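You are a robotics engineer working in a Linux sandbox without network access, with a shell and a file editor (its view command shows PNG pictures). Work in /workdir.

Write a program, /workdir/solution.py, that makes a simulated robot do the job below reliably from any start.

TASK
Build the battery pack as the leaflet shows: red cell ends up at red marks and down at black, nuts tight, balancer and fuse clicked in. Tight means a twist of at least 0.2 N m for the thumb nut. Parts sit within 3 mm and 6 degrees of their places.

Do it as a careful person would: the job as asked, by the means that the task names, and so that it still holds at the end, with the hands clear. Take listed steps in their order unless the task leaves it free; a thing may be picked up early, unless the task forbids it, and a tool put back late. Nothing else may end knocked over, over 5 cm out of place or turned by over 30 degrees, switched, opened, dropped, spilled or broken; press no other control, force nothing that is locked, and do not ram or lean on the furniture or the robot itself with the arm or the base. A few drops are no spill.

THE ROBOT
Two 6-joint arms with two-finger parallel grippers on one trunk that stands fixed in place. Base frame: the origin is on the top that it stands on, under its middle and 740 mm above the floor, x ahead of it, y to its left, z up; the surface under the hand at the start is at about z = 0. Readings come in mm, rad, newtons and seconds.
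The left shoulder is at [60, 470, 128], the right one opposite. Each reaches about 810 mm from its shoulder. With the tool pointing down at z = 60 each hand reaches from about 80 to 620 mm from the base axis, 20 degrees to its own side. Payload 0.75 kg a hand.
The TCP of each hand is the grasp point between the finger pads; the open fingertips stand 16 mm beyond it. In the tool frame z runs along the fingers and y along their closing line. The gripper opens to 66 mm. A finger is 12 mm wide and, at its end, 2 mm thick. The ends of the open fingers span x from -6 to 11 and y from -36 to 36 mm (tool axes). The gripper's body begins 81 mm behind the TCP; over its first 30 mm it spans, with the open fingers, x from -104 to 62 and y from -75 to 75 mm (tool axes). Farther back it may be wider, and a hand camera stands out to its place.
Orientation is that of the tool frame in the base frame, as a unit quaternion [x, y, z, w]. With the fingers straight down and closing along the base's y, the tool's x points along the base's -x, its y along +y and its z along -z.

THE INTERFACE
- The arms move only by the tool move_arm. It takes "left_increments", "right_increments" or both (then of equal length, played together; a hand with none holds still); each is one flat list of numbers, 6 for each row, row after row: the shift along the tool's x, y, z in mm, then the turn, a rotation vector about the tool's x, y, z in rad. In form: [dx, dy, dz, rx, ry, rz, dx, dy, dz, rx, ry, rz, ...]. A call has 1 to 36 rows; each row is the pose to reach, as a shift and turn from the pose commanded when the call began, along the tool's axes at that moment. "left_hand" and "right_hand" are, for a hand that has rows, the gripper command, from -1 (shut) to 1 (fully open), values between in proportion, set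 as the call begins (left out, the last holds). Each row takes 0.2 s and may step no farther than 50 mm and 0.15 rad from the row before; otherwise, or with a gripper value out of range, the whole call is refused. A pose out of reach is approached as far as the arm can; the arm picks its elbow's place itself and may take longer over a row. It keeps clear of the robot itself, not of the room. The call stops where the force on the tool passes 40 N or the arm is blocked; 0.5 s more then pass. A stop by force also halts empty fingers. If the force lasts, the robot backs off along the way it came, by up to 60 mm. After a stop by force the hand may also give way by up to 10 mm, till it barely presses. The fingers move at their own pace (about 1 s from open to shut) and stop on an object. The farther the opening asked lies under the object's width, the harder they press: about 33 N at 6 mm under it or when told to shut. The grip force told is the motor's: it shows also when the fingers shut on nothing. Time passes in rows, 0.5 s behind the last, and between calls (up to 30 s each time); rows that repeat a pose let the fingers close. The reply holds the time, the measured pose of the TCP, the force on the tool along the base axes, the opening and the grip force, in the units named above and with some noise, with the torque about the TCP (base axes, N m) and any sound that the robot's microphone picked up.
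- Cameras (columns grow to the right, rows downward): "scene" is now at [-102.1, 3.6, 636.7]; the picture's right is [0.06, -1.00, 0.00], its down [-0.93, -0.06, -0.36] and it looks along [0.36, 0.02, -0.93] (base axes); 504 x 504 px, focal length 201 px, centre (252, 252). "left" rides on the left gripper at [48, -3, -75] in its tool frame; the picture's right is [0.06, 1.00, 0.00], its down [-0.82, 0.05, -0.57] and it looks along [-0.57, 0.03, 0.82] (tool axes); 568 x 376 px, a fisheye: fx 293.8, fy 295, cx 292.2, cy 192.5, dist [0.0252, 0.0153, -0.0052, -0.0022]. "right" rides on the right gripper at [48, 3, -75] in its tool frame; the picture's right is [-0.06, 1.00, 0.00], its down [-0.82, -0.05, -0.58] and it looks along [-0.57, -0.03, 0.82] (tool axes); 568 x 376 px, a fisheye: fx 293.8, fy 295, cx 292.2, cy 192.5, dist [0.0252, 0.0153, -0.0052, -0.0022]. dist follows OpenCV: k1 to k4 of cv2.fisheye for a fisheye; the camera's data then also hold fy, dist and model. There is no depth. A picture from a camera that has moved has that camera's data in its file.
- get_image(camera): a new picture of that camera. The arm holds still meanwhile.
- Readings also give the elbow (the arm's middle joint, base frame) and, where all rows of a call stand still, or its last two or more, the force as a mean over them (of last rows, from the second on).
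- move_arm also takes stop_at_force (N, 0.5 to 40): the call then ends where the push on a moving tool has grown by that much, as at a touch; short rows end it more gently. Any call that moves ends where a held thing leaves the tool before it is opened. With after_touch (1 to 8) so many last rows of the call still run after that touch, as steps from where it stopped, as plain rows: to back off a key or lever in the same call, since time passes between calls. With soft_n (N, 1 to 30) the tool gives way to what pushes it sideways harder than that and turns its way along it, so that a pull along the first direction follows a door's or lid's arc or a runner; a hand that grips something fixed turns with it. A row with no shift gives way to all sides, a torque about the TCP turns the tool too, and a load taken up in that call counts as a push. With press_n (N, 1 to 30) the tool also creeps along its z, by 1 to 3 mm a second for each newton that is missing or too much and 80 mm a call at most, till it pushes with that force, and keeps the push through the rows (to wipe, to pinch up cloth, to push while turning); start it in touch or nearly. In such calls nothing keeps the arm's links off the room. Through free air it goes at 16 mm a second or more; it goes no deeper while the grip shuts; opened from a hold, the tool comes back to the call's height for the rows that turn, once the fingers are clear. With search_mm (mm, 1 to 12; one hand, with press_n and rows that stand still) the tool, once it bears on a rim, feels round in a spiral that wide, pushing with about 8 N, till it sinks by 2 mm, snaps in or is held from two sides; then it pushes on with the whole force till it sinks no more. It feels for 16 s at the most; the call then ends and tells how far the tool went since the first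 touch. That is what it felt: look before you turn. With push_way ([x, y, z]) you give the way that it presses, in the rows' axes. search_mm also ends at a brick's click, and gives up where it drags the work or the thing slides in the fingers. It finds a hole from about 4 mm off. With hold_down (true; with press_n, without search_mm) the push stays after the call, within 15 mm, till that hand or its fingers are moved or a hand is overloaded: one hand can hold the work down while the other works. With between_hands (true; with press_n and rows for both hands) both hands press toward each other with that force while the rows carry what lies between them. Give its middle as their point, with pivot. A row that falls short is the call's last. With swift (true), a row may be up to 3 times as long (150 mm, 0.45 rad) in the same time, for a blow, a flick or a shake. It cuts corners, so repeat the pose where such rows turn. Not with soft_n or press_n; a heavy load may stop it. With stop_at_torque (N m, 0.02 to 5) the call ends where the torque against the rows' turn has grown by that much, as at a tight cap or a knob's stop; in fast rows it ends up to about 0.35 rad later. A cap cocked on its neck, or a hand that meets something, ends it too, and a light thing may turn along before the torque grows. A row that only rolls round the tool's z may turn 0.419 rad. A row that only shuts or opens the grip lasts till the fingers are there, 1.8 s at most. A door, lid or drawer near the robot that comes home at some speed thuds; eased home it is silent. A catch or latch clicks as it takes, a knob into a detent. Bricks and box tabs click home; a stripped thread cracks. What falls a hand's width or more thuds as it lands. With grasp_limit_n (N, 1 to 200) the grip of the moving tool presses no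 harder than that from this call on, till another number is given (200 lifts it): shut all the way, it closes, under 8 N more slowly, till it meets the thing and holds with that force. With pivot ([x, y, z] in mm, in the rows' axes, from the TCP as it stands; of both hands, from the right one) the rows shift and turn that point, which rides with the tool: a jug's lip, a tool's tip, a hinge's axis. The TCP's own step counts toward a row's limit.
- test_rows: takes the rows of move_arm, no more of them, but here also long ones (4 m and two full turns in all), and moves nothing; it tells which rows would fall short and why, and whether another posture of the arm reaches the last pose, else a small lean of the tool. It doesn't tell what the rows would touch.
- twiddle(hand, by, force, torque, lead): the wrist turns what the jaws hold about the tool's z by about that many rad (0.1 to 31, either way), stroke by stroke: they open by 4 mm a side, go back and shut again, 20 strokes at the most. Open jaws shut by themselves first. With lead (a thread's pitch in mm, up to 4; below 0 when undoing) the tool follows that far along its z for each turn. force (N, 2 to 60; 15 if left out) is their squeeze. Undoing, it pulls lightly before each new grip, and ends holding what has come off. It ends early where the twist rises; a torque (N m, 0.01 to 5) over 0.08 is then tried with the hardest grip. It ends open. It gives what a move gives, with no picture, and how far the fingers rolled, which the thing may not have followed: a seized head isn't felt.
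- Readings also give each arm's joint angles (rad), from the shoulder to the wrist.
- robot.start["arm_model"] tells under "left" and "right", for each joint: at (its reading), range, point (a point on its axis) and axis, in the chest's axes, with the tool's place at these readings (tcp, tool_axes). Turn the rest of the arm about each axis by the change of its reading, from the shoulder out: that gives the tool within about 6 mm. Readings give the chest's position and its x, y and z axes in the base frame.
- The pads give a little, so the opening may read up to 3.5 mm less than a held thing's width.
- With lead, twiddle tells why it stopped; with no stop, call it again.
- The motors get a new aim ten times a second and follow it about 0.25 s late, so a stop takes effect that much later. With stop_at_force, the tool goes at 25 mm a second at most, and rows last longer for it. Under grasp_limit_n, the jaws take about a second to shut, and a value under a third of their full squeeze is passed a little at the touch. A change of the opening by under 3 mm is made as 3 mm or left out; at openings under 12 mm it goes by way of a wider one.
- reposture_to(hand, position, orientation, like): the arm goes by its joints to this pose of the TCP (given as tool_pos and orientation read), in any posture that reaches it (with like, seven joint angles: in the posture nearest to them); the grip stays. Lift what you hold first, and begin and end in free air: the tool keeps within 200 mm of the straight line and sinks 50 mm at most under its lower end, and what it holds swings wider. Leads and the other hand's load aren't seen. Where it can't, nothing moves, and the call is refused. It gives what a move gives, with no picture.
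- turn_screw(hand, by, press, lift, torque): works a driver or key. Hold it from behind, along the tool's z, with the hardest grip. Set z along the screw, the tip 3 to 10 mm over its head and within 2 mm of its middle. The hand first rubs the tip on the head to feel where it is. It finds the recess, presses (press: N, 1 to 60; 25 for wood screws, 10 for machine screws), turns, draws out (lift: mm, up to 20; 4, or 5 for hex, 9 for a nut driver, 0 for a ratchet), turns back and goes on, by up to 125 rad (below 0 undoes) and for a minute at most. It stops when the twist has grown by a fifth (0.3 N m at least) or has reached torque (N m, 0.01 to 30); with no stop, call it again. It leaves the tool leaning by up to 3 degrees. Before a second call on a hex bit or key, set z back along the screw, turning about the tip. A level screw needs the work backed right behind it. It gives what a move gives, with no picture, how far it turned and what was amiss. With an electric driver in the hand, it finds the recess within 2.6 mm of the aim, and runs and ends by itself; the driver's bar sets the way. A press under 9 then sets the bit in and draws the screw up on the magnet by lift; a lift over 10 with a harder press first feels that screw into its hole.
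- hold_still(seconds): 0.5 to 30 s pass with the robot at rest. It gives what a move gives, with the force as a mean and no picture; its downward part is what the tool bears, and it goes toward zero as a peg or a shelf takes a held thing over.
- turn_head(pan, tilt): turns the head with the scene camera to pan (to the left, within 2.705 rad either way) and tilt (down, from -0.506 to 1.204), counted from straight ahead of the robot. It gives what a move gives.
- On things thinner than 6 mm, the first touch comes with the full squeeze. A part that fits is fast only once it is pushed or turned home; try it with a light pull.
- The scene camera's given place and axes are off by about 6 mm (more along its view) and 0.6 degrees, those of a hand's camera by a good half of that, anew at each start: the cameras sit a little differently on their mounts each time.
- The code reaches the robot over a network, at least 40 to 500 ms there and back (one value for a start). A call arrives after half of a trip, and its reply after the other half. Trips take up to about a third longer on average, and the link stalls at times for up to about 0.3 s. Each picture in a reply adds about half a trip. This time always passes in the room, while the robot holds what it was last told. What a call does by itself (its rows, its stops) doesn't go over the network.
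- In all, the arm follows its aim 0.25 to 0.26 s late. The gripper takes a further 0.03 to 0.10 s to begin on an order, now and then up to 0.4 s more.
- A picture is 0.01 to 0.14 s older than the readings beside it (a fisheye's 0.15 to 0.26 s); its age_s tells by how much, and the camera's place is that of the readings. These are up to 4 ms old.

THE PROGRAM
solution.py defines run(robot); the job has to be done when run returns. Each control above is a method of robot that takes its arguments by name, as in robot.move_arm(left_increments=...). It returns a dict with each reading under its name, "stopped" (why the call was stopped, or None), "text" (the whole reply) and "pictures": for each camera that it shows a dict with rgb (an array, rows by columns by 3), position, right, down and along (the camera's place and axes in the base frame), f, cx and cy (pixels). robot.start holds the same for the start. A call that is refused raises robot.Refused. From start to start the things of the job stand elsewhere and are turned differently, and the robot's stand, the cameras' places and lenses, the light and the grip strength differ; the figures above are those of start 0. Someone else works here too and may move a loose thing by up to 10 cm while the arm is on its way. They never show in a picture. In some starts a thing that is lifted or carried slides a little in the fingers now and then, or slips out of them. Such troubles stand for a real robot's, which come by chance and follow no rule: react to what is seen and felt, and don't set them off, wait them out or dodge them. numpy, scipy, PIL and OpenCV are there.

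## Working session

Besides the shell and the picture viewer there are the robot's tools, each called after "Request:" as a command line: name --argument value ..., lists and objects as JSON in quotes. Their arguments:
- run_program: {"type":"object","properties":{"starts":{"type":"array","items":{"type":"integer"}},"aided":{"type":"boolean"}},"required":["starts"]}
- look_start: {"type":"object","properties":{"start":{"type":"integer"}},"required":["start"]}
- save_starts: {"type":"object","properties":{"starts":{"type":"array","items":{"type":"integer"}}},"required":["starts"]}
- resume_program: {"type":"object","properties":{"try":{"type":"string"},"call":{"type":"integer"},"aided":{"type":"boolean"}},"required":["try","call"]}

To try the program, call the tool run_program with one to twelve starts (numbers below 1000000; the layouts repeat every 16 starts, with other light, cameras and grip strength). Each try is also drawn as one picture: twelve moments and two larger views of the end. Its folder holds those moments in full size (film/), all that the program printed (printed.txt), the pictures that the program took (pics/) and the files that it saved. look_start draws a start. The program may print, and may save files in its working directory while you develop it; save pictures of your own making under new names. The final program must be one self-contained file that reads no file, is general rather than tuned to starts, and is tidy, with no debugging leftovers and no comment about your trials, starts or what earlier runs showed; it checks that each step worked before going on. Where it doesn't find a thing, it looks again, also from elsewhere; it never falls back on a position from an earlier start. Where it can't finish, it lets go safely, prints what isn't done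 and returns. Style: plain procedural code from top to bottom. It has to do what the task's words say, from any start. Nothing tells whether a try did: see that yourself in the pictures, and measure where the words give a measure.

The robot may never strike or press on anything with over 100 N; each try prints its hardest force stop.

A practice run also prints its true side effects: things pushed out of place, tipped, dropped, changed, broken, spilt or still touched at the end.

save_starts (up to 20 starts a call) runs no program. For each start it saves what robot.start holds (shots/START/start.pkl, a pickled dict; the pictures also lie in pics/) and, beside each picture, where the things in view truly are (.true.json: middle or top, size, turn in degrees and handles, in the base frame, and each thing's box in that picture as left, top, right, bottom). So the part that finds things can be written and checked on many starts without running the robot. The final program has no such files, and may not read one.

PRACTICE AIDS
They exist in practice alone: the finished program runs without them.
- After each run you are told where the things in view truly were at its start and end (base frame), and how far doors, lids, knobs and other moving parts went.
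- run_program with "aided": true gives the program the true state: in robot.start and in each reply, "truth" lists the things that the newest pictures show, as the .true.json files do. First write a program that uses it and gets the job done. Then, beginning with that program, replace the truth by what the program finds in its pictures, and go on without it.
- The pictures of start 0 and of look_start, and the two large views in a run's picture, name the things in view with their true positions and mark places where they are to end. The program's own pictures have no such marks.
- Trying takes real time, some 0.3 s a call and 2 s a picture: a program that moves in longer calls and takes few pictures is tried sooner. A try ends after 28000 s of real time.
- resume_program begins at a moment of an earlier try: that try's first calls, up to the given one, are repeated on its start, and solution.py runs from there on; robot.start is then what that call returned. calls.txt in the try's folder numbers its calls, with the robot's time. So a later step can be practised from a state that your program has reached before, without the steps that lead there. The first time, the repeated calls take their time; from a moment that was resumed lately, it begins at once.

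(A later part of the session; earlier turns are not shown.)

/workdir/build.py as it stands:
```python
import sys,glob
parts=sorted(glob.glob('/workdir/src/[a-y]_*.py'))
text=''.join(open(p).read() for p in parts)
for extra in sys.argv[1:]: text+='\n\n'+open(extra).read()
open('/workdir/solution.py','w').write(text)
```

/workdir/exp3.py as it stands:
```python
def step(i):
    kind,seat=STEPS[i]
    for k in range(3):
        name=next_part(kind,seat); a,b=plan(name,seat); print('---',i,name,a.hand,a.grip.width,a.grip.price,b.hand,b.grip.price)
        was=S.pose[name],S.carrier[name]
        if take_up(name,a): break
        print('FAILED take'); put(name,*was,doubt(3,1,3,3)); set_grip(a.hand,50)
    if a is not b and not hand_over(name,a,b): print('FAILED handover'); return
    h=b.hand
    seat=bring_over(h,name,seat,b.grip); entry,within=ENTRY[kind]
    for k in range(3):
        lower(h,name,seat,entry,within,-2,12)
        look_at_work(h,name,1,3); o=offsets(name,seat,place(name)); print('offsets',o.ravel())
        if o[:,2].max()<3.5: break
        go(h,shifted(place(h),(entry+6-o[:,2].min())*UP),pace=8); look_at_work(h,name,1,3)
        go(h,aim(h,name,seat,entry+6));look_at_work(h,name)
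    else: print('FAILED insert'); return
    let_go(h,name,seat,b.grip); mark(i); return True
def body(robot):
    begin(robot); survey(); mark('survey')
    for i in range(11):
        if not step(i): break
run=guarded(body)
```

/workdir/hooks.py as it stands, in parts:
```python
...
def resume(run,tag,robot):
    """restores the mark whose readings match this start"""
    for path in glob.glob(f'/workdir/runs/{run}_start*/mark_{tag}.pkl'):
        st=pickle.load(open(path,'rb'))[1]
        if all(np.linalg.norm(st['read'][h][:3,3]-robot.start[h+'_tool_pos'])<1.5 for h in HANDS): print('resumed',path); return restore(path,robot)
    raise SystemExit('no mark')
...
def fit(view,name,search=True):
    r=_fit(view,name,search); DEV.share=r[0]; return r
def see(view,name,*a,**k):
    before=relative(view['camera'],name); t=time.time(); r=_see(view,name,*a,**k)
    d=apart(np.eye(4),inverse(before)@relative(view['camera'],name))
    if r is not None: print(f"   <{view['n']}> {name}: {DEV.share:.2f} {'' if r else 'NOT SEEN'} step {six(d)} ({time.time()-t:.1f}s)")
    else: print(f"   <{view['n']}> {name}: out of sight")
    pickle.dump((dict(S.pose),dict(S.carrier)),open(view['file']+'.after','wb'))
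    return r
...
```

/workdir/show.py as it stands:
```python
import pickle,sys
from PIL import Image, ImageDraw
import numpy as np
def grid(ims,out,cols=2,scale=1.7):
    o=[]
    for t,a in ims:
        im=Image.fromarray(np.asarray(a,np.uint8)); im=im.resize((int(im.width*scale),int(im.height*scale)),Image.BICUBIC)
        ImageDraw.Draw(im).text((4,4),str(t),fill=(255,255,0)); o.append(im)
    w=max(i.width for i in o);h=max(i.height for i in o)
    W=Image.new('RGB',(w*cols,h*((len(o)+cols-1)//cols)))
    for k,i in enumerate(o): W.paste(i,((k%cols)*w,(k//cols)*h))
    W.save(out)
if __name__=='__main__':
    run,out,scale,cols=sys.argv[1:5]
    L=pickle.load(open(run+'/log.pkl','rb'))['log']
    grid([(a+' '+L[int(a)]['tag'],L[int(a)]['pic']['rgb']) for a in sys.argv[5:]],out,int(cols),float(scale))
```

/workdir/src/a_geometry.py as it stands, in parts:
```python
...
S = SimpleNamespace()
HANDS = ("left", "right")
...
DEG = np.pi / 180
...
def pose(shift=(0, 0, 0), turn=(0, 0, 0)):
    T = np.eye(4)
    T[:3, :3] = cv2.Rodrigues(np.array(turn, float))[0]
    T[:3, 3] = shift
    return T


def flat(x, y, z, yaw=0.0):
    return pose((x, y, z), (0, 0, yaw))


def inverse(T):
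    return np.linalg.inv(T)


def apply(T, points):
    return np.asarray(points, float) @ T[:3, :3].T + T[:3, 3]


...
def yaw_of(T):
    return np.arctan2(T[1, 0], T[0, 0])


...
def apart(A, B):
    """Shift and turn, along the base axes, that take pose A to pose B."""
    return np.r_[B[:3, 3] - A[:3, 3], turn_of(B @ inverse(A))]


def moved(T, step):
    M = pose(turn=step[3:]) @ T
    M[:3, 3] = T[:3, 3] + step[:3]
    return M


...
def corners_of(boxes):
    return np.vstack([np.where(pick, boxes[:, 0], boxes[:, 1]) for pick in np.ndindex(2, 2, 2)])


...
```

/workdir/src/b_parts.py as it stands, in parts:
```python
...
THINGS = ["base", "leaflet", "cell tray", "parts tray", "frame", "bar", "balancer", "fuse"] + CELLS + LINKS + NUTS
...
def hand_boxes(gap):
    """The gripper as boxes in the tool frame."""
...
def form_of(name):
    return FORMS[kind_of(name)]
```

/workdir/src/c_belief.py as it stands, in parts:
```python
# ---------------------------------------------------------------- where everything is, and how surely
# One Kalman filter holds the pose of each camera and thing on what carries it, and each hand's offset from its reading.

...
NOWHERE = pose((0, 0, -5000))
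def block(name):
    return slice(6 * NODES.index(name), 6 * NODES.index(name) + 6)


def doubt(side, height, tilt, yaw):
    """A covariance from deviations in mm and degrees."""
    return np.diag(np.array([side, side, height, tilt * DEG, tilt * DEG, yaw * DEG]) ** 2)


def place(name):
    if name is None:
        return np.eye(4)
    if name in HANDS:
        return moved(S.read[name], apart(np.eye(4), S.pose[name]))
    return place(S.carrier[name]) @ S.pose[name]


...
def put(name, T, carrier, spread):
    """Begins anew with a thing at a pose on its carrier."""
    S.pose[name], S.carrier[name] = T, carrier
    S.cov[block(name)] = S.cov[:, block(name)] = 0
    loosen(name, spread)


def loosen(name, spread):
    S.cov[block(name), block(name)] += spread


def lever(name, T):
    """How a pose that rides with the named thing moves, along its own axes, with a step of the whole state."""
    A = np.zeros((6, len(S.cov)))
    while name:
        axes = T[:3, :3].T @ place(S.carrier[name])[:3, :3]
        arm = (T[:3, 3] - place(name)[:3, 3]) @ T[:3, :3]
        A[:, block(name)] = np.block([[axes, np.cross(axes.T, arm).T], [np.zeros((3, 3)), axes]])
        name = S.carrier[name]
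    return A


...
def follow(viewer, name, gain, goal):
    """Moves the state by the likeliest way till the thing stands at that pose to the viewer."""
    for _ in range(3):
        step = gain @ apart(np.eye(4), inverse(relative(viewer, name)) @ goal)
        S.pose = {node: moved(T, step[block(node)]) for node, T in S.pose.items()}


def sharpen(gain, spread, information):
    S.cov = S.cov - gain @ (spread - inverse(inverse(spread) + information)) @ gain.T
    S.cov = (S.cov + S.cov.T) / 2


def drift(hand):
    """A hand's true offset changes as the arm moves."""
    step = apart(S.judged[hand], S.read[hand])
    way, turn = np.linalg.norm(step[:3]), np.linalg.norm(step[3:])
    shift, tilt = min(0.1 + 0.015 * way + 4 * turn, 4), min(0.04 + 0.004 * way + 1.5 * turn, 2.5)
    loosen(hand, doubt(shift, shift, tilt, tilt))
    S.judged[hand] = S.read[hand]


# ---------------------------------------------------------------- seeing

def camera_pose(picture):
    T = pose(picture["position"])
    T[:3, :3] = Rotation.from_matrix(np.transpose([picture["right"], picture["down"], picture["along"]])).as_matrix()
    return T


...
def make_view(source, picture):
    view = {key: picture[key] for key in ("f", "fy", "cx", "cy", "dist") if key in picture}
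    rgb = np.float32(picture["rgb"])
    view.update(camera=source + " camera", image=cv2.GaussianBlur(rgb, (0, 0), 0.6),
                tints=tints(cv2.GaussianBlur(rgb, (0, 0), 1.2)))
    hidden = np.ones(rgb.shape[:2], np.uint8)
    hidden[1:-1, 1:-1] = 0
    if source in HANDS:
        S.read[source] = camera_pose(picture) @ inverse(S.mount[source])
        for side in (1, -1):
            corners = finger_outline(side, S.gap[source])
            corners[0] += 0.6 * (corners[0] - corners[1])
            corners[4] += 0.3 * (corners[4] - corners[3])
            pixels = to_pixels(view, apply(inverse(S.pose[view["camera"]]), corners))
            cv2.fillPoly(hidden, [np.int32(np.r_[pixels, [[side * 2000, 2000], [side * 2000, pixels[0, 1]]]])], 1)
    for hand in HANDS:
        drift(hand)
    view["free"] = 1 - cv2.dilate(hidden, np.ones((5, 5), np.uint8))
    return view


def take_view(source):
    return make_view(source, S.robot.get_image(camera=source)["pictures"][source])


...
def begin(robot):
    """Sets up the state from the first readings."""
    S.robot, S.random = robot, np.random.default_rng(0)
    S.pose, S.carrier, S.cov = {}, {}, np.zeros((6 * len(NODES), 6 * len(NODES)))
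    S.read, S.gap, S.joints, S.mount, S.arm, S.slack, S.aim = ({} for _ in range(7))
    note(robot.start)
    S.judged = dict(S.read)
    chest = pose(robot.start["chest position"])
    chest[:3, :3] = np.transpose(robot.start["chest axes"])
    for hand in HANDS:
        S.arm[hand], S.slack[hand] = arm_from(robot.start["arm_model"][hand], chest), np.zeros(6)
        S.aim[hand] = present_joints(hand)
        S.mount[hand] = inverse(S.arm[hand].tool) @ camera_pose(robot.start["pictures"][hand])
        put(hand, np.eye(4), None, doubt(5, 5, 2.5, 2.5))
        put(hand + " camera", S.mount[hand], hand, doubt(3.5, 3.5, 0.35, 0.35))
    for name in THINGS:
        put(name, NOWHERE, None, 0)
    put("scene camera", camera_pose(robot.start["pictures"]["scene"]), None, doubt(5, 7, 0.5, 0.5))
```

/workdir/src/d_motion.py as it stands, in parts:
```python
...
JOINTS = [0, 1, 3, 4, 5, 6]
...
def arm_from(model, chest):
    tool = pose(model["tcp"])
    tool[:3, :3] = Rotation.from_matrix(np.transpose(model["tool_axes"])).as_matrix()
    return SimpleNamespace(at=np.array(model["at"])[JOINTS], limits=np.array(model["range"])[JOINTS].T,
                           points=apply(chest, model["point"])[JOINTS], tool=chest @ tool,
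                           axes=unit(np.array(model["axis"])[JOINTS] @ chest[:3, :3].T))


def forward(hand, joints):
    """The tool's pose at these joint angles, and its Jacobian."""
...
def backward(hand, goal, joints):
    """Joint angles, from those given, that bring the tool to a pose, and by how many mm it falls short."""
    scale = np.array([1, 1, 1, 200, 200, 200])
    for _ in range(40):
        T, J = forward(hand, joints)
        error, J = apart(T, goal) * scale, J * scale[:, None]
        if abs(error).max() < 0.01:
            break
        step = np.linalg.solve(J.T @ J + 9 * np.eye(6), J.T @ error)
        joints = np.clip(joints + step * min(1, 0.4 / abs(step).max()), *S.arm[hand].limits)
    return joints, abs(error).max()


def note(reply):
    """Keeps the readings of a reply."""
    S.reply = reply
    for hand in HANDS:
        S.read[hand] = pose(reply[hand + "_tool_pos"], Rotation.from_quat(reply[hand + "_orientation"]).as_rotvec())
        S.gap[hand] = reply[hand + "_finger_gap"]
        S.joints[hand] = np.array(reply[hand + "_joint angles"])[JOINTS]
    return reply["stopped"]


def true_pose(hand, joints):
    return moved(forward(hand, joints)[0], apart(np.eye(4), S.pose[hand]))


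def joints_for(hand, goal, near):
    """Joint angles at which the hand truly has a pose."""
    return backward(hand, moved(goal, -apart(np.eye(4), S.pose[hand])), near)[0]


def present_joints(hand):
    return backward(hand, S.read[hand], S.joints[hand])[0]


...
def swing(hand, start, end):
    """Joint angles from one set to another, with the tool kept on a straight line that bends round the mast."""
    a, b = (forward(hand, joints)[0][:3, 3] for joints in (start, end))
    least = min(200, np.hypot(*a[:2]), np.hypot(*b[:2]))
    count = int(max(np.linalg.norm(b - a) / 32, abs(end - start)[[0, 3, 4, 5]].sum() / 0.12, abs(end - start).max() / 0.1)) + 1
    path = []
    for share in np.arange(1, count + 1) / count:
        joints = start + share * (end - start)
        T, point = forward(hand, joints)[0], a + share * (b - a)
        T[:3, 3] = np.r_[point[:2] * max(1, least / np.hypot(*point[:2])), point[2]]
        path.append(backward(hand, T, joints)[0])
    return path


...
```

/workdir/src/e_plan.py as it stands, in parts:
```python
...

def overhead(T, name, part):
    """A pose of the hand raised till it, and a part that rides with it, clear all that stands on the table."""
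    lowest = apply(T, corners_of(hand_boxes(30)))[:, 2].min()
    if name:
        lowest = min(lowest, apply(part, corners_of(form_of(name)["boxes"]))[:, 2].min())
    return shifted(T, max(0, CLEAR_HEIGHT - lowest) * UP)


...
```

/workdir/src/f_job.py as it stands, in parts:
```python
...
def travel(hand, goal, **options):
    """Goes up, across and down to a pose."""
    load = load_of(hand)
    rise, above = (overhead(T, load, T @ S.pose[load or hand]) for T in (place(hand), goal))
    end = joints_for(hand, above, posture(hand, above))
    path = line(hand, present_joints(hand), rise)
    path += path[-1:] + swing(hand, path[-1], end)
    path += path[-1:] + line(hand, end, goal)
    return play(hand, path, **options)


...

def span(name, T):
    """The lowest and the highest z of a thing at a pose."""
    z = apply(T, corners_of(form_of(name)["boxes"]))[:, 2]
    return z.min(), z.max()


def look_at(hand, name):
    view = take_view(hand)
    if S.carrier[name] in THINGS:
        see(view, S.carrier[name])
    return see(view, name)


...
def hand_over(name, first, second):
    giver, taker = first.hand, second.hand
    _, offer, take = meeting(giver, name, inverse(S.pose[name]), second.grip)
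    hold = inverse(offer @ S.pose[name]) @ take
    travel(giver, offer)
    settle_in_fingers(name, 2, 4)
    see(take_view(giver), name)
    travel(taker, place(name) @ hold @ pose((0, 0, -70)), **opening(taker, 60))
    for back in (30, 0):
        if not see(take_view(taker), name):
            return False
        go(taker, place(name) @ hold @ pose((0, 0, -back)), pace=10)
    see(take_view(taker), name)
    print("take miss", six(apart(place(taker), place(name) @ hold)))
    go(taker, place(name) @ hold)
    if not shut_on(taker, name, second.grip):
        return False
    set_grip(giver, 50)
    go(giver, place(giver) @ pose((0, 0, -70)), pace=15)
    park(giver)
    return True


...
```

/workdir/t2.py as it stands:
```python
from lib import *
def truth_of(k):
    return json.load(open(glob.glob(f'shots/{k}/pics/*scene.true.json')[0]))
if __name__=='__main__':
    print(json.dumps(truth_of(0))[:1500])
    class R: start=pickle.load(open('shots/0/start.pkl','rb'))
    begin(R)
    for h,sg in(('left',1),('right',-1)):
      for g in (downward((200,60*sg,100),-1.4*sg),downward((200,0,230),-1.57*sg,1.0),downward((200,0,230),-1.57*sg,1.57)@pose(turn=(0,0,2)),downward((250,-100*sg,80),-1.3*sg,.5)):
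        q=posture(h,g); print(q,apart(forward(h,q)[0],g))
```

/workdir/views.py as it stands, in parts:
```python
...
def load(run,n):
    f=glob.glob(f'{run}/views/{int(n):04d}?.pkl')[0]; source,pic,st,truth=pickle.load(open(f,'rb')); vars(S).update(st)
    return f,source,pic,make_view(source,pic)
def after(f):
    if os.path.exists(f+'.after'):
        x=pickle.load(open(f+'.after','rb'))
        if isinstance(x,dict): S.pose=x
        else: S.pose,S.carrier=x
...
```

```bash
cd /workdir && cat views.py lib.py t3.py; ls runs; ls runs/010_start0/views | tr '\n' ' '
```

```text
# python3 views.py RUN out.png cols scale [raw] [crop=x0,y0,x1,y1] n...
from lib import *
import lib
def load(run,n):
    f=glob.glob(f'{run}/views/{int(n):04d}?.pkl')[0]; source,pic,st,truth=pickle.load(open(f,'rb')); vars(S).update(st)
    return f,source,pic,make_view(source,pic)
def after(f):
    if os.path.exists(f+'.after'):
        x=pickle.load(open(f+'.after','rb'))
        if isinstance(x,dict): S.pose=x
        else: S.pose,S.carrier=x
if __name__=='__main__':
    run,out,cols,sc=sys.argv[1:5]; ims=[]; raw='raw' in sys.argv; sc=float(sc)
    crop=[list(map(int,a[5:].split(','))) for a in sys.argv if a.startswith('crop=')]
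    for n in [a for a in sys.argv[5:] if a.isdigit()]:
        f,source,pic,v=load(run,n)
        after(f)
        im=cv2.resize(pic['rgb'],None,fx=sc,fy=sc,interpolation=cv2.INTER_CUBIC) if raw else overlay(v,pic['rgb'],sc=sc)
        if crop: x0,y0,x1,y1=[int(c*sc) for c in crop[0]]; im=im[y0:y1,x0:x1]
        ims.append((n,im))
    sheet(ims,out,int(cols),1)
import glob,pickle,sys,time,json,os
for _p in sorted(glob.glob('/workdir/src/[a-y]_*.py')): exec(compile(open(_p).read(),_p,'exec'))
from show import grid as sheet
np.set_printoptions(precision=2,suppress=True,linewidth=200)
def overlay(view,rgb,names=None,sc=2):
    im=cv2.resize(np.uint8(rgb),None,fx=sc,fy=sc,interpolation=cv2.INTER_CUBIC); cam=view['camera']
    for n in names or known():
        e,st=visible_edges(view,place(cam),form_of(n),place(n),scenery())
        if not len(e): continue
        px,nr,_=edge_pixels(view,relative(cam,n),e); o,w=nearest_edges(view,px,nr,st,2)
        for u,ok in zip(px,(w>.4)&(abs(o)<1)): cv2.circle(im,(int((u[0]+.5)*sc*16-8),int((u[1]+.5)*sc*16-8)),9,(0,255,0) if ok else (255,0,255),-1,cv2.LINE_AA,4)
    return im
from lib import *
from t2 import truth_of
KN={'pack base':'base','cell frame':'frame','clamp bar':'bar','balancer module':'balancer','fuse':'fuse','round cell':'cell','cell link':'link','thumb nut':'nut'}
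def setup(k):
    class R: start=pickle.load(open(f'shots/{k}/start.pkl','rb'))
    begin(R); cnt={}
    for t in truth_of(k)['things']:
        if t['name'] not in KN: continue
        kind=KN[t['name']]; cnt[kind]=cnt.get(kind,0)+1; n=kind+(f' {cnt[kind]}' if kind in('cell','link','nut') else '')
        T=flat(*t['centre'][:2],t['foot_top_z'][0],(t['yaw']+90)*DEG)
        if t['tilt']>90: T=flat(0,0,70)@T@OVER
        put(n,T,None,0)
if __name__=='__main__':
  for k in map(int,sys.argv[1:]):
    setup(k); t=time.time(); out=[]
    for kind,seat in STEPS:
        n=next_part(kind,seat); a,b=plan(n,seat)
        d=lambda w:'-' if w is None else f"{w.hand[0]}{w.grip.width:.0f}/{w.grip.price*12:.0f}"
        s=kind[:3]+':'+d(a)+('' if a is b else '>'+d(b))
        if b:
            pr,T=best_turn(b.hand,n,place('base')@seat,b.grip.hand,b.grip.width+6); H=T@b.grip.hand
            s+=f"[{wrap(yaw_of(H)+np.pi-yaw_of(place('base')))/DEG:.0f} {pr:.1f}]"
        out.append(s); put(n,seat,'base',0)
    print(k,' '.join(out),round(time.time()-t,1))
002_start1
003_start0
004_start0
004_start5
005_start3
006_start0
006_start3
007_start0
007_start3
007_start5
007_start8
008_start0
008_start1
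008_start4
008_start8
009_start0
009_start4
010_start0
010_start1
010_start4
010_start8
0000l.pkl 0000r.pkl 0000s.pkl 0000s.pkl.after 0002r.pkl 0002r.pkl.after 0004l.pkl 0004l.pkl.after 0007l.pkl 0007l.pkl.after 0009l.pkl 0009l.pkl.after 0015l.pkl 0015l.pkl.after 0017l.pkl 0017l.pkl.after 0020l.pkl 0020l.pkl.after 0023l.pkl 0023l.pkl.after 0025l.pkl 0025l.pkl.after 0027l.pkl 0027l.pkl.after 0033l.pkl 0033l.pkl.after 0035l.pkl 0035l.pkl.after 0038l.pkl 0038l.pkl.after 0041l.pkl 0041l.pkl.after 0043l.pkl 0043l.pkl.after 0045l.pkl 0045l.pkl.after 0051l.pkl 0051l.pkl.after 0053l.pkl 0053l.pkl.after 0057l.pkl 0057l.pkl.after 0060l.pkl 0060l.pkl.after 0062l.pkl 0062l.pkl.after 0064l.pkl 0064l.pkl.after 0070l.pkl 0070l.pkl.after 0072l.pkl 0072l.pkl.after 0076l.pkl 0076l.pkl.after 0079l.pkl 0079l.pkl.after 0081l.pkl 0081l.pkl.after 0083l.pkl 0083l.pkl.after 0089l.pkl 0089l.pkl.after 0091l.pkl 0091l.pkl.after 0094l.pkl 0094l.pkl.after 0097l.pkl 0097l.pkl.after 0099l.pkl 0099l.pkl.after 0101l.pkl 0101l.pkl.after 0108l.pkl 0108l.pkl.after 0110r.pkl 0110r.pkl.after 
```

```bash
cd /workdir && export OMP_NUM_THREADS=1 && cat > an9.py <<'E'
from views import *
def six(d): return np.r_[d[:3],d[3:]/DEG]
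rows=[]
for k in (0,1,4,8):
    run=f'runs/010_start{k}'
    for f in sorted(glob.glob(run+'/views/*[lr].pkl')):
        n=int(os.path.basename(f)[:4])
        if n==0: continue
        f,source,pic,v=load(run,n); after(f)
        wide=place(source)[2,2]>-0.5
        if wide:
            loosen(source,doubt(15,15,4,4)); res=[]
            for nm in ('base','cell tray','parts tray','frame','bar'):
                sh,up=fit(v,nm); res.append(sh and round(sh,2))
                if sh and sh>.5: sharpen(*up)
            print(k,n,source,res,six(apart(S.read[source],place(source))),present_joints(source))
            ok=any(r and r>.5 for r in res)
        else: ok=True
        if n<30 or wide or n>95 : print(k,n,source,six(apart(S.read[source],place(source))),present_joints(source),S.gap[source])
        if ok: rows.append((k,n,source,present_joints(source),S.read[source],inverse(place('base'))@place(source),S.arm[source],S.gap[source]))
pickle.dump(rows,open('an9.pkl','wb'))
E
python3 an9.py | cut -c1-170
```

```text
0 2 right [ 0.81  1.2  -2.3  -1.28 -2.38 -1.45] [ 0.8  -0.19  1.77  0.22  1.76  0.81] 65.9
0 4 left [ 0.14 -2.58 -0.54 -1.92  1.54 -1.09] [ 0.55 -0.16  1.82  0.05  1.76  0.14] 65.9
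0 7 left [-1.29 -1.41 -2.49 -0.29  1.43 -0.87] [ 0.91 -0.4   2.3  -0.06  1.26  0.03] 37.0
0 9 left [-0.3  -1.13 -2.03 -0.39  1.29 -0.79] [ 0.89 -0.36  2.38 -0.02  1.11 -0.01] 37.0
0 15 left [ 0.07  0.41 -3.58 -0.03  2.04 -1.06] [ 1.14  0.16  1.7  -0.03  1.29 -0.12] 20.0
0 17 left [ 0.43  0.57 -3.33 -0.06  1.96 -0.99] [ 1.15  0.16  1.78 -0.04  1.19 -0.09] 20.0
0 20 left [ 0.4   1.1  -3.56  0.01  1.87 -0.88] [ 1.16  0.19  1.82 -0.05  1.12 -0.08] 20.0
0 23 left [ 0.26  0.66 -3.67  0.07  2.07 -1.05] [ 1.16  0.13  1.74 -0.05  1.27 -0.09] 28.9
0 25 left [ 1.38 -2.66 -1.15 -1.38  1.49 -1.04] [ 0.6  -0.29  2.18  0.    1.24  0.21] 37.0
0 27 left [ 0.92 -1.98 -1.36 -1.27  1.34 -0.74] [ 0.61 -0.22  2.27 -0.03  1.1   0.23] 37.0
0 97 left [ 0.14  0.97 -3.65  0.23  2.17 -1.17] [ 1.22  0.43  1.3  -0.03  1.42 -0.03] 28.9
0 99 left [ 1.79 -3.36 -1.99 -2.    1.56 -0.31] [ 0.4  -0.31  2.21  0.01  1.2   0.01] 37.0
0 101 left [ 1.46 -3.14 -1.91 -1.89  1.47 -0.04] [ 0.42 -0.26  2.3  -0.05  1.08  0.04] 37.0
0 108 left [np.float64(0.13), None, np.float64(0.18), None, None] [-48.39 -10.28  17.23  -4.18  20.5   -2.69] [ 1.01 -0.05  2.28  2.31  0.79  0.08]
0 108 left [-48.39 -10.28  17.23  -4.18  20.5   -2.69] [ 1.01 -0.05  2.28  2.31  0.79  0.08] 20.0
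0 110 right [np.float64(0.81), np.float64(0.82), None, np.float64(0.93), None] [-11.6    1.73 -10.13  -2.59   0.31   0.6 ] [ 0.81 -0.17  2.5   2.19  1.03  0.16]
0 110 right [-11.6    1.73 -10.13  -2.59   0.31   0.6 ] [ 0.81 -0.17  2.5   2.19  1.03  0.16] 59.9
1 2 right [ 5.41  2.87  1.   -2.51 -0.4  -0.79] [ 0.89 -0.    1.53  0.17  1.86  0.59] 66.1
1 4 left [-1.75  1.9  -1.24 -3.31  0.82 -1.84] [ 0.42 -0.16  1.81  0.06  1.77  0.2 ] 66.1
1 7 left [-4.46  1.1  -2.07 -1.7   1.43 -1.44] [ 0.79 -0.34  2.24 -0.06  1.3   0.1 ] 37.1
1 9 left [-3.99  1.84 -1.72 -1.69  1.15 -1.12] [ 0.77 -0.31  2.34 -0.03  1.11  0.06] 37.1
1 15 left [-2.2   2.43 -2.4  -1.48  2.02 -1.54] [ 0.96  0.11  1.77 -0.03  1.28 -0.72] 20.2
1 17 left [-2.55  3.12 -2.48 -1.42  1.87 -1.49] [ 0.98  0.12  1.84 -0.06  1.18 -0.68] 20.2
1 23 left [-2.57  3.05 -2.19 -1.43  1.68 -1.3 ] [ 0.98  0.15  1.88 -0.05  1.1  -0.69] 20.2
1 26 left [-2.39  2.64 -2.29 -1.4   1.89 -1.55] [ 0.97  0.1   1.79 -0.05  1.25 -0.7 ] 29.2
1 28 left [-2.24  1.98 -1.54 -2.25  0.93 -1.5 ] [ 0.5  -0.27  2.17 -0.03  1.22  0.32] 37.1
1 98 left [-1.83  3.39 -1.97 -1.2   2.34 -1.63] [ 1.17  0.33  1.62 -0.07  1.21 -0.5 ] 20.2
1 101 left [-2.11  3.18 -2.23 -1.05  2.38 -1.85] [ 1.17  0.28  1.53 -0.08  1.34 -0.49] 29.2
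1 103 left [-0.41  2.54 -1.87 -2.73  0.63 -1.48] [ 0.3  -0.3   2.2  -0.01  1.21  0.11] 37.1
1 105 left [-1.27  2.4  -2.12 -2.66  0.62 -1.22] [ 0.31 -0.23  2.27 -0.06  1.11  0.14] 37.1
1 112 left [None, None, np.float64(0.31), None, np.float64(1.0)] [ 5.52  8.2  13.43  0.06 -3.13  2.37] [ 1.02 -0.05  2.26  2.33  0.75  0.09]
1 112 left [ 5.52  8.2  13.43  0.06 -3.13  2.37] [ 1.02 -0.05  2.26  2.33  0.75  0.09] 20.0
1 114 right [np.float64(0.84), np.float64(0.91), None, None, None] [-5.9   8.69  0.22  0.75  0.96  2.54] [ 0.8  -0.13  2.49  2.2   1.1   0.09]
1 114 right [-5.9   8.69  0.22  0.75  0.96  2.54] [ 0.8  -0.13  2.49  2.2   1.1   0.09] 59.9
4 2 right [ 2.3   4.18 -3.46 -1.91 -3.83 -3.65] [ 0.83 -0.17  1.75  0.14  1.82  0.49] 66.0
4 4 left [ 3.63  0.22 -1.83  1.79  0.7   2.39] [ 0.65 -0.31  1.99  0.21  1.67  0.76] 66.0
4 7 left [ 4.55  1.94 -3.02  1.82 -0.16  2.46] [ 1.16 -0.33  2.23 -0.01  1.23 -0.08] 37.0
4 9 left [ 4.88  2.68 -2.73  1.72 -0.08  2.32] [ 1.16 -0.28  2.31  0.02  1.08 -0.09] 37.0
4 15 left [ 4.35  3.06 -3.91  1.33  0.18  2.29] [ 1.21  0.23  1.61  0.02  1.28 -0.3 ] 19.8
4 17 left [ 4.19  3.28 -3.97  1.34  0.13  2.27] [ 1.21  0.25  1.66  0.02  1.22 -0.3 ] 19.8
4 20 left [ 4.21  3.4  -4.05  1.35  0.07  2.27] [ 1.21  0.28  1.69  0.02  1.16 -0.31] 19.8
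4 23 left [ 4.22  3.39 -4.33  1.4   0.15  2.24] [ 1.21  0.23  1.61  0.02  1.29 -0.31] 28.8
4 25 left [ 4.99  2.25 -2.46  1.19  0.23  2.4 ] [ 1.05 -0.5   2.35  0.02  1.27  0.07] 36.8
4 27 left [ 5.02  3.26 -1.95  1.18  0.07  2.42] [ 1.08 -0.44  2.45  0.01  1.12  0.09] 36.8
4 101 left [ 4.56  3.49 -3.96  1.35 -0.06  2.39] [ 1.3   0.52  1.17 -0.    1.45 -0.47] 20.0
4 103 left [ 5.13  2.89 -2.75  1.48 -0.12  2.35] [ 1.3   0.54  1.19  0.01  1.43 -0.46] 20.0
4 107 left [ 4.52  3.74 -3.33  1.33 -0.08  2.34] [ 1.3   0.55  1.25  0.01  1.35 -0.47] 20.0
4 110 left [ 4.39  3.33 -4.25  1.33 -0.05  2.37] [ 1.3   0.52  1.15  0.01  1.48 -0.45] 29.0
4 112 left [ 4.43  0.52 -2.61  0.82  0.88  2.77] [ 0.65 -0.54  2.38  0.04  1.29 -0.09] 37.0
4 114 left [ 4.52  0.77 -1.58  0.77  0.78  2.75] [ 0.68 -0.5   2.49 -0.01  1.13 -0.03] 37.0
4 121 left [np.float64(0.11), None, np.float64(0.71), None, np.float64(0.99)] [ 4.96  0.12  0.14  0.36  2.97 -1.25] [ 1.   -0.    2.26  2.31  0.9  -0.45]
4 121 left [ 4.96  0.12  0.14  0.36  2.97 -1.25] [ 1.   -0.    2.26  2.31  0.9  -0.45] 20.0
4 123 right [np.float64(0.84), np.float64(0.91), None, np.float64(0.98), None] [-15.1    1.73 -15.27  -3.99   2.45   0.6 ] [ 0.79 -0.17  2.48  2.14  1.06  0.49]
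4 123 right [-15.1    1.73 -15.27  -3.99   2.45   0.6 ] [ 0.79 -0.17  2.48  2.14  1.06  0.49] 60.0
8 2 right [ 1.55 -3.16 -1.53 -5.59 -3.1   0.71] [ 0.55 -0.16  1.73  0.14  1.84  0.5 ] 66.0
8 4 left [-3.24 -0.6   0.25  0.24  0.82  0.47] [ 0.9  -0.22  1.87  0.18  1.72  0.65] 66.0
8 6 left [-2.15 -0.28 -0.93  0.73  0.73  0.91] [ 1.3  -0.25  2.15 -0.01  1.23 -0.  ] 37.0
8 8 left [-1.93 -0.3  -0.86  0.63  0.69  0.99] [ 1.31 -0.21  2.26  0.    1.07 -0.01] 37.0
8 14 left [-1.21  0.69 -1.39  0.32  1.16  0.66] [ 1.16  0.33  1.46  0.    1.34 -0.11] 19.9
8 16 left [-0.88  0.62 -1.37  0.29  1.11  0.66] [ 1.17  0.35  1.51 -0.03  1.27 -0.08] 19.9
8 20 left [-1.    0.5  -1.51  0.36  1.05  0.72] [ 1.17  0.37  1.55 -0.03  1.2  -0.07] 19.9
8 23 left [-0.92  0.77 -1.55  0.37  1.13  0.67] [ 1.17  0.32  1.48 -0.03  1.33 -0.07] 28.9
8 25 left [-2.19  0.   -0.64  0.26  1.1   0.72] [ 1.03 -0.28  2.17  0.    1.23 -0.03] 36.9
8 27 left [-2.32 -0.16 -0.47  0.18  0.95  0.79] [ 1.02 -0.21  2.26 -0.01  1.09 -0.03] 36.9
8 98 left [-1.17 -0.72 -1.58  0.65  0.91  0.35] [1.21 0.64 0.96 0.02 1.52 2.57] 28.8
8 100 left [-0.84 -1.6  -1.24 -0.12  1.36  0.59] [ 0.85 -0.41  2.28 -0.    1.24  0.06] 36.8
8 102 left [-1.   -1.67 -0.84 -0.04  1.22  0.73] [ 0.86 -0.34  2.37 -0.03  1.1   0.09] 36.8
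8 109 left [np.float64(0.08), None, np.float64(0.78), None, np.float64(1.0)] [ 0.51 -3.77  2.77 -1.43  0.5  -0.03] [ 1.   -0.02  2.28  2.32  0.87 -0.47]
8 109 left [ 0.51 -3.77  2.77 -1.43  0.5  -0.03] [ 1.   -0.02  2.28  2.32  0.87 -0.47] 19.8
8 112 right [np.float64(0.87), np.float64(0.71), None, np.float64(0.93), None] [-30.44   8.78  -9.65  -2.    -2.29   5.54] [ 0.87 -0.14  2.53  2.35  1.09  0.05]
8 112 right [-30.44   8.78  -9.65  -2.    -2.29   5.54] [ 0.87 -0.14  2.53  2.35  1.09  0.05] 60.0
```

```bash
cd /workdir && export OMP_NUM_THREADS=1 && cat > an10.py <<'E'
from lib import *
from scipy.optimize import least_squares
def six(d): return np.r_[d[:3],d[3:]/DEG]
rows=pickle.load(open('an9.pkl','rb'))
rows=[r for r in rows if not (r[2]=='left' and r[4][2,2]>-.5)]
S.arm={}
def gravity(h,q):
    # torque per unit mass at tcp-100, wrist, elbow
    T,J=forward(h,q); out=[]
    p=apply(T,(0,0,-130)); Jp=J[:3]+np.cross(J[3:].T,p-T[:3,3]).T
    return -Jp[2]/1000
for mode in ('cart','joint','joint+g','joint+g+tool'):
  print(mode)
  for k in (0,1,4,8):
    R=[r for r in rows if r[0]==k and r[2]=='left']; S.arm['left']=R[0][6]
    B0=R[0][4]@inverse(R[0][5])
    def res(x,show=False):
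        B=flat(B0[0,3]+x[0],B0[1,3]+x[1],0,yaw_of(B0)+x[2]/100); out=[]
        for r in R:
            if mode=='cart': T=moved(r[4],x[3:9]*(1,1,1,.01,.01,.01))
            else:
                q=r[3]+x[3:9]/100
                if 'g' in mode: q=q+x[9:15]/100*gravity('left',r[3])
                T=forward('left',q)[0]
                if 'tool' in mode: T=T@pose(x[15:18],x[18:21]/100)
            out.append(six(apart(T,B@r[5])))
        out=np.array(out)
        if show: return out
        return np.r_[(out*(1,1,1,3,3,3)).ravel(),x[3:]*.1]
    s=least_squares(res,np.zeros(21)); o=res(s.x,True)
    print(k,o.std(0),'d',s.x[3:9]*.573,'g',s.x[9:15]*.573 if 'g' in mode else '', s.x[15:] if 'tool' in mode else '')
E
python3 an10.py | cut -c1-220
```

```text
cart
0 [0.68 2.02 1.22 0.78 0.34 0.33] d [ 0.    0.   -2.23 -0.39  1.76 -0.69] g  
1 [0.7  0.99 0.52 0.56 0.67 0.23] d [ 0.    0.   -1.78 -1.64  1.57 -1.56] g  
4 [0.35 1.05 1.35 0.2  0.28 0.18] d [ 0.    0.   -2.57  1.49  0.11  2.57] g  
8 [0.52 0.72 0.63 0.2  0.17 0.18] d [ 0.    0.   -1.22  0.5   1.06  0.37] g  
joint
0 [0.4  0.59 0.45 0.24 0.2  0.21] d [ 0.    0.45  0.19  1.95  0.09 -1.73] g  
1 [0.37 0.46 0.36 0.17 0.18 0.09] d [-0.    0.33  0.18  2.49 -0.85 -3.4 ] g  
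4 [0.41 0.91 0.46 0.15 0.23 0.2 ] d [ 0.    0.53  0.23 -0.46  0.63  2.97] g  
8 [0.53 0.59 0.33 0.14 0.16 0.11] d [0.   0.22 0.1  0.8  0.57 0.2 ] g  
joint+g
0 [0.42 0.41 0.51 0.19 0.17 0.2 ] d [ 0.   -0.38 -0.03  1.93  0.01 -1.57] g [-0.    1.29  2.21 -0.69 -1.55  0.  ] 
1 [0.36 0.4  0.31 0.17 0.19 0.09] d [-0.    0.6  -0.46  2.49 -0.83 -3.46] g [ 0.   -0.52  1.9   0.72 -2.53  0.  ] 
4 [0.42 0.82 0.5  0.16 0.2  0.2 ] d [ 0.    0.15 -0.75 -0.46  0.6   3.03] g [-0.    0.49  4.2  -2.02  1.76  0.  ] 
8 [0.52 0.55 0.34 0.14 0.16 0.11] d [ 0.    0.29 -0.61  0.8   0.56  0.19] g [ 0.   -0.18  2.47 -0.09 -2.01  0.  ] 
joint+g+tool
0 [0.37 0.39 0.49 0.18 0.17 0.21] d [-0.   -0.42 -0.05  1.85  0.39 -0.86] g [ 0.    1.38  0.93 -0.46  0.39  0.  ] [-0.26 -0.99  1.95  0.12  0.01  1.49]
1 [0.34 0.31 0.29 0.13 0.16 0.1 ] d [-0.    0.45 -0.48  2.22 -0.48 -1.56] g [ 0.   -0.37  1.36  0.17 -0.79  0.  ] [ 0.28  0.57  1.49  0.49 -0.21  2.73]
4 [0.36 0.42 0.49 0.17 0.21 0.2 ] d [ 0.    0.    0.02 -0.28  1.04  1.47] g [0.   0.79 0.09 0.13 1.29 0.  ] [ 0.79 -1.51  2.27 -0.4   0.03 -2.57]
8 [0.35 0.39 0.37 0.09 0.14 0.12] d [-0.    0.5  -0.89  0.74  1.13  0.09] g [ 0.   -0.4   1.53  0.85  0.94  0.  ] [ 0.69  0.35  2.03  0.17 -0.32 -0.16]
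```

```bash
cd /workdir && cp -r src src_old1 && python3 - <<'E'
import re
def sub(path,a,b,n=1):
    s=open(path).read(); assert s.count(a)>=1,(path,a); open(path,'w').write(s.replace(a,b) if n==0 else s.replace(a,b,n))
c='src/c_belief.py'; d='src/d_motion.py'; f='src/f_job.py'
sub(c,"# One Kalman filter holds the pose of each camera and thing on what carries it, and each hand's offset from its reading.",
"# One Kalman filter holds the pose of each camera and thing on what carries it, and for each hand\n# how far its joints truly are from their readings.")
sub(c,"        return moved(S.read[name], apart(np.eye(4), S.pose[name]))","        return true_pose(name, S.joints[name])")
sub(c,"""np.block([[axes, np.cross(axes.T, arm).T], [np.zeros((3, 3)), axes]])
""","""np.block([[axes, np.cross(axes.T, arm).T], [np.zeros((3, 3)), axes]])
        if name in HANDS:
            A[:, block(name)] = A[:, block(name)] @ forward(name, S.joints[name])[1]
""")
sub(c,"S.pose = {node: moved(T, step[block(node)]) for node, T in S.pose.items()}","S.pose = {node: (np.add if node in HANDS else moved)(T, step[block(node)]) for node, T in S.pose.items()}")
s=open(c).read(); i=s.index('def drift'); j=s.index('# ---------------------------------------------------------------- seeing')
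s=s[:i]+'''def drift(hand):
    """The joints' offsets change as the arm moves."""
    size = min(0.0003 + 0.012 * np.linalg.norm(S.joints[hand] - S.judged[hand]), 0.025)
    loosen(hand, np.diag(size * np.array([0.35, 0.35, 0.45, 1, 1, 1])) ** 2)
    S.judged[hand] = S.joints[hand]


'''+s[j:]
open(c,'w').write(s)
sub(c,"S.read[source] = camera_pose(picture) @ inverse(S.mount[source])","S.joints[source] = backward(source, camera_pose(picture) @ inverse(S.mount[source]), S.joints[source])")
s=open(c).read(); i=s.index('    S.read, S.gap, S.joints'); j=s.index('    for name in THINGS:\n        put(name, NOWHERE')
s=s[:i]+'''    S.gap, S.joints, S.mount, S.arm, S.slack = ({} for _ in range(5))
    chest = pose(robot.start["chest position"])
    chest[:3, :3] = np.transpose(robot.start["chest axes"])
    for hand in HANDS:
        S.arm[hand], S.slack[hand] = arm_from(robot.start["arm_model"][hand], chest), np.zeros(6)
        S.mount[hand] = inverse(S.arm[hand].tool) @ camera_pose(robot.start["pictures"][hand])
        put(hand, np.zeros(6), None, np.diag(np.array([0.5, 0.6, 0.7, 2.3, 2.3, 2.5]) * DEG) ** 2)
        put(hand + " camera", S.mount[hand], hand, doubt(3.5, 3.5, 0.35, 0.35))
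    note(robot.start)
    S.judged, S.aim = dict(S.joints), dict(S.joints)
'''+s[j:]
open(c,'w').write(s)
sub(d,'''pose, and by how many mm it falls short."""''','''pose."""''')
sub(d,"    return joints, abs(error).max()","    return joints")
sub(d,'''        S.read[hand] = pose(reply[hand + "_tool_pos"], Rotation.from_quat(reply[hand + "_orientation"]).as_rotvec())
''','''        T = pose(reply[hand + "_tool_pos"], Rotation.from_quat(reply[hand + "_orientation"]).as_rotvec())
''')
sub(d,'np.array(reply[hand + "_joint angles"])[JOINTS]','backward(hand, T, np.array(reply[hand + "_joint angles"])[JOINTS])')
sub(d,"moved(forward(hand, joints)[0], apart(np.eye(4), S.pose[hand]))","forward(hand, joints + S.pose[hand])[0]")
sub(d,'''backward(hand, moved(goal, -apart(np.eye(4), S.pose[hand])), near)[0]


def present_joints(hand):
    return backward(hand, S.read[hand], S.joints[hand])[0]''','''backward(hand, goal, near + S.pose[hand]) - S.pose[hand]''')
sub(d,"backward(hand, T, joints)[0]","backward(hand, T, joints)")
for p in (d,f): sub(p,"present_joints(hand)","S.joints[hand]",0)
sub(f,"overhead(T, load, T @ S.pose[load or hand])","overhead(T, load)")
e='src/e_plan.py'
sub(e,'''def overhead(T, name, part):
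    """A pose of the hand raised till it, and a part that rides with it, clear all that stands on the table."""
    lowest = apply(T, corners_of(hand_boxes(30)))[:, 2].min()
    if name:
        lowest = min(lowest, apply(part, corners_of(form_of(name)["boxes"]))[:, 2].min())
''','''def span(name, T):
    """The lowest and the highest z of a thing at a pose."""
    z = apply(T, corners_of(form_of(name)["boxes"]))[:, 2]
    return z.min(), z.max()


def overhead(T, name, part=None):
    """A pose of the hand raised till it, and a part that rides with it, clear all that stands on the table."""
    lowest = apply(T, corners_of(hand_boxes(30)))[:, 2].min()
    if name:
        lowest = min(lowest, span(name, T @ S.pose[name] if part is None else part)[0])
''')
sub(f,'''def span(name, T):
    """The lowest and the highest z of a thing at a pose."""
    z = apply(T, corners_of(form_of(name)["boxes"]))[:, 2]
    return z.min(), z.max()


''','')
sub('hooks.py',"np.linalg.norm(st['read'][h][:3,3]-robot.start[h+'_tool_pos'])<1.5","abs(st['joints'][h]-np.array(robot.start[h+'_joint angles'])[JOINTS]).max()<0.02")
E
grep -n "S.read\|present_joints" src/*.py; python3 - <<'E'
import pickle,numpy as np
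c=pickle.load(open('/workdir/runs/010_start0/calls.pkl','rb'))
print(c[-1][3]['text'])
E
```

```text
time_s: 223.4
left_tool_pos: [208.8, 32.6, 237.8]
left_orientation: [-0.354, 0.631, -0.603, -0.336]
left_contact_force: [-0.5, 1.0, -4.6]
left_wrist_torque: [0.11, -0.11, 0.1]
left_finger_gap: 20.0
left_grasp_force: 33.3
left_joint angles: [1.012, -0.054, 0.0, 2.285, 2.313, 0.798, 0.07]
left_elbow: [82.8, 433.1, 430.8]
right_tool_pos: [211.1, -105.3, 229.6]
right_orientation: [0.363, 0.603, 0.603, -0.376]
right_contact_force: [1.2, 0.5, 3.8]
right_wrist_torque: [-0.22, 0.03, -0.05]
right_finger_gap: 59.9
right_grasp_force: 0.1
right_joint angles: [0.819, -0.168, 0.0, 2.498, 2.194, 1.031, 0.159]
right_elbow: [66.1, -464.1, 434.0]
right joints allow a turn about the tool's z of: [2.793, -3.142]
chest position: [0.0, 0.1, 128.0]
chest axes: [[1.0, 0.0, 0.0], [0.0, 1.0, 0.0], [0.0, 0.0, 1.0]]
head pan, tilt: [0.063, 1.201]
```

```bash
cd /workdir && python3 - <<'E'
def sub(path,a,b,n=1):
    s=open(path).read(); assert s.count(a)>=1,(path,a); open(path,'w').write(s.replace(a,b) if n==0 else s.replace(a,b,n))
f='src/f_job.py'
sub(f,"""    see(take_view(giver), name)
    travel(taker""","""    see(take_view(giver), name)
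    travel(taker""")
sub('hooks.py',"""def see(view,name,*a,**k):""","""def see(view,name,*a,**k):
    if not view.get('said'): view['said']=1; h=view['camera'][:-7]; h in HANDS and print(f"   <{view['n']}> {h} offsets",S.pose[h]/DEG)""")
E
python3 build.py hooks.py exp3.py
```

```text
(no output)
```

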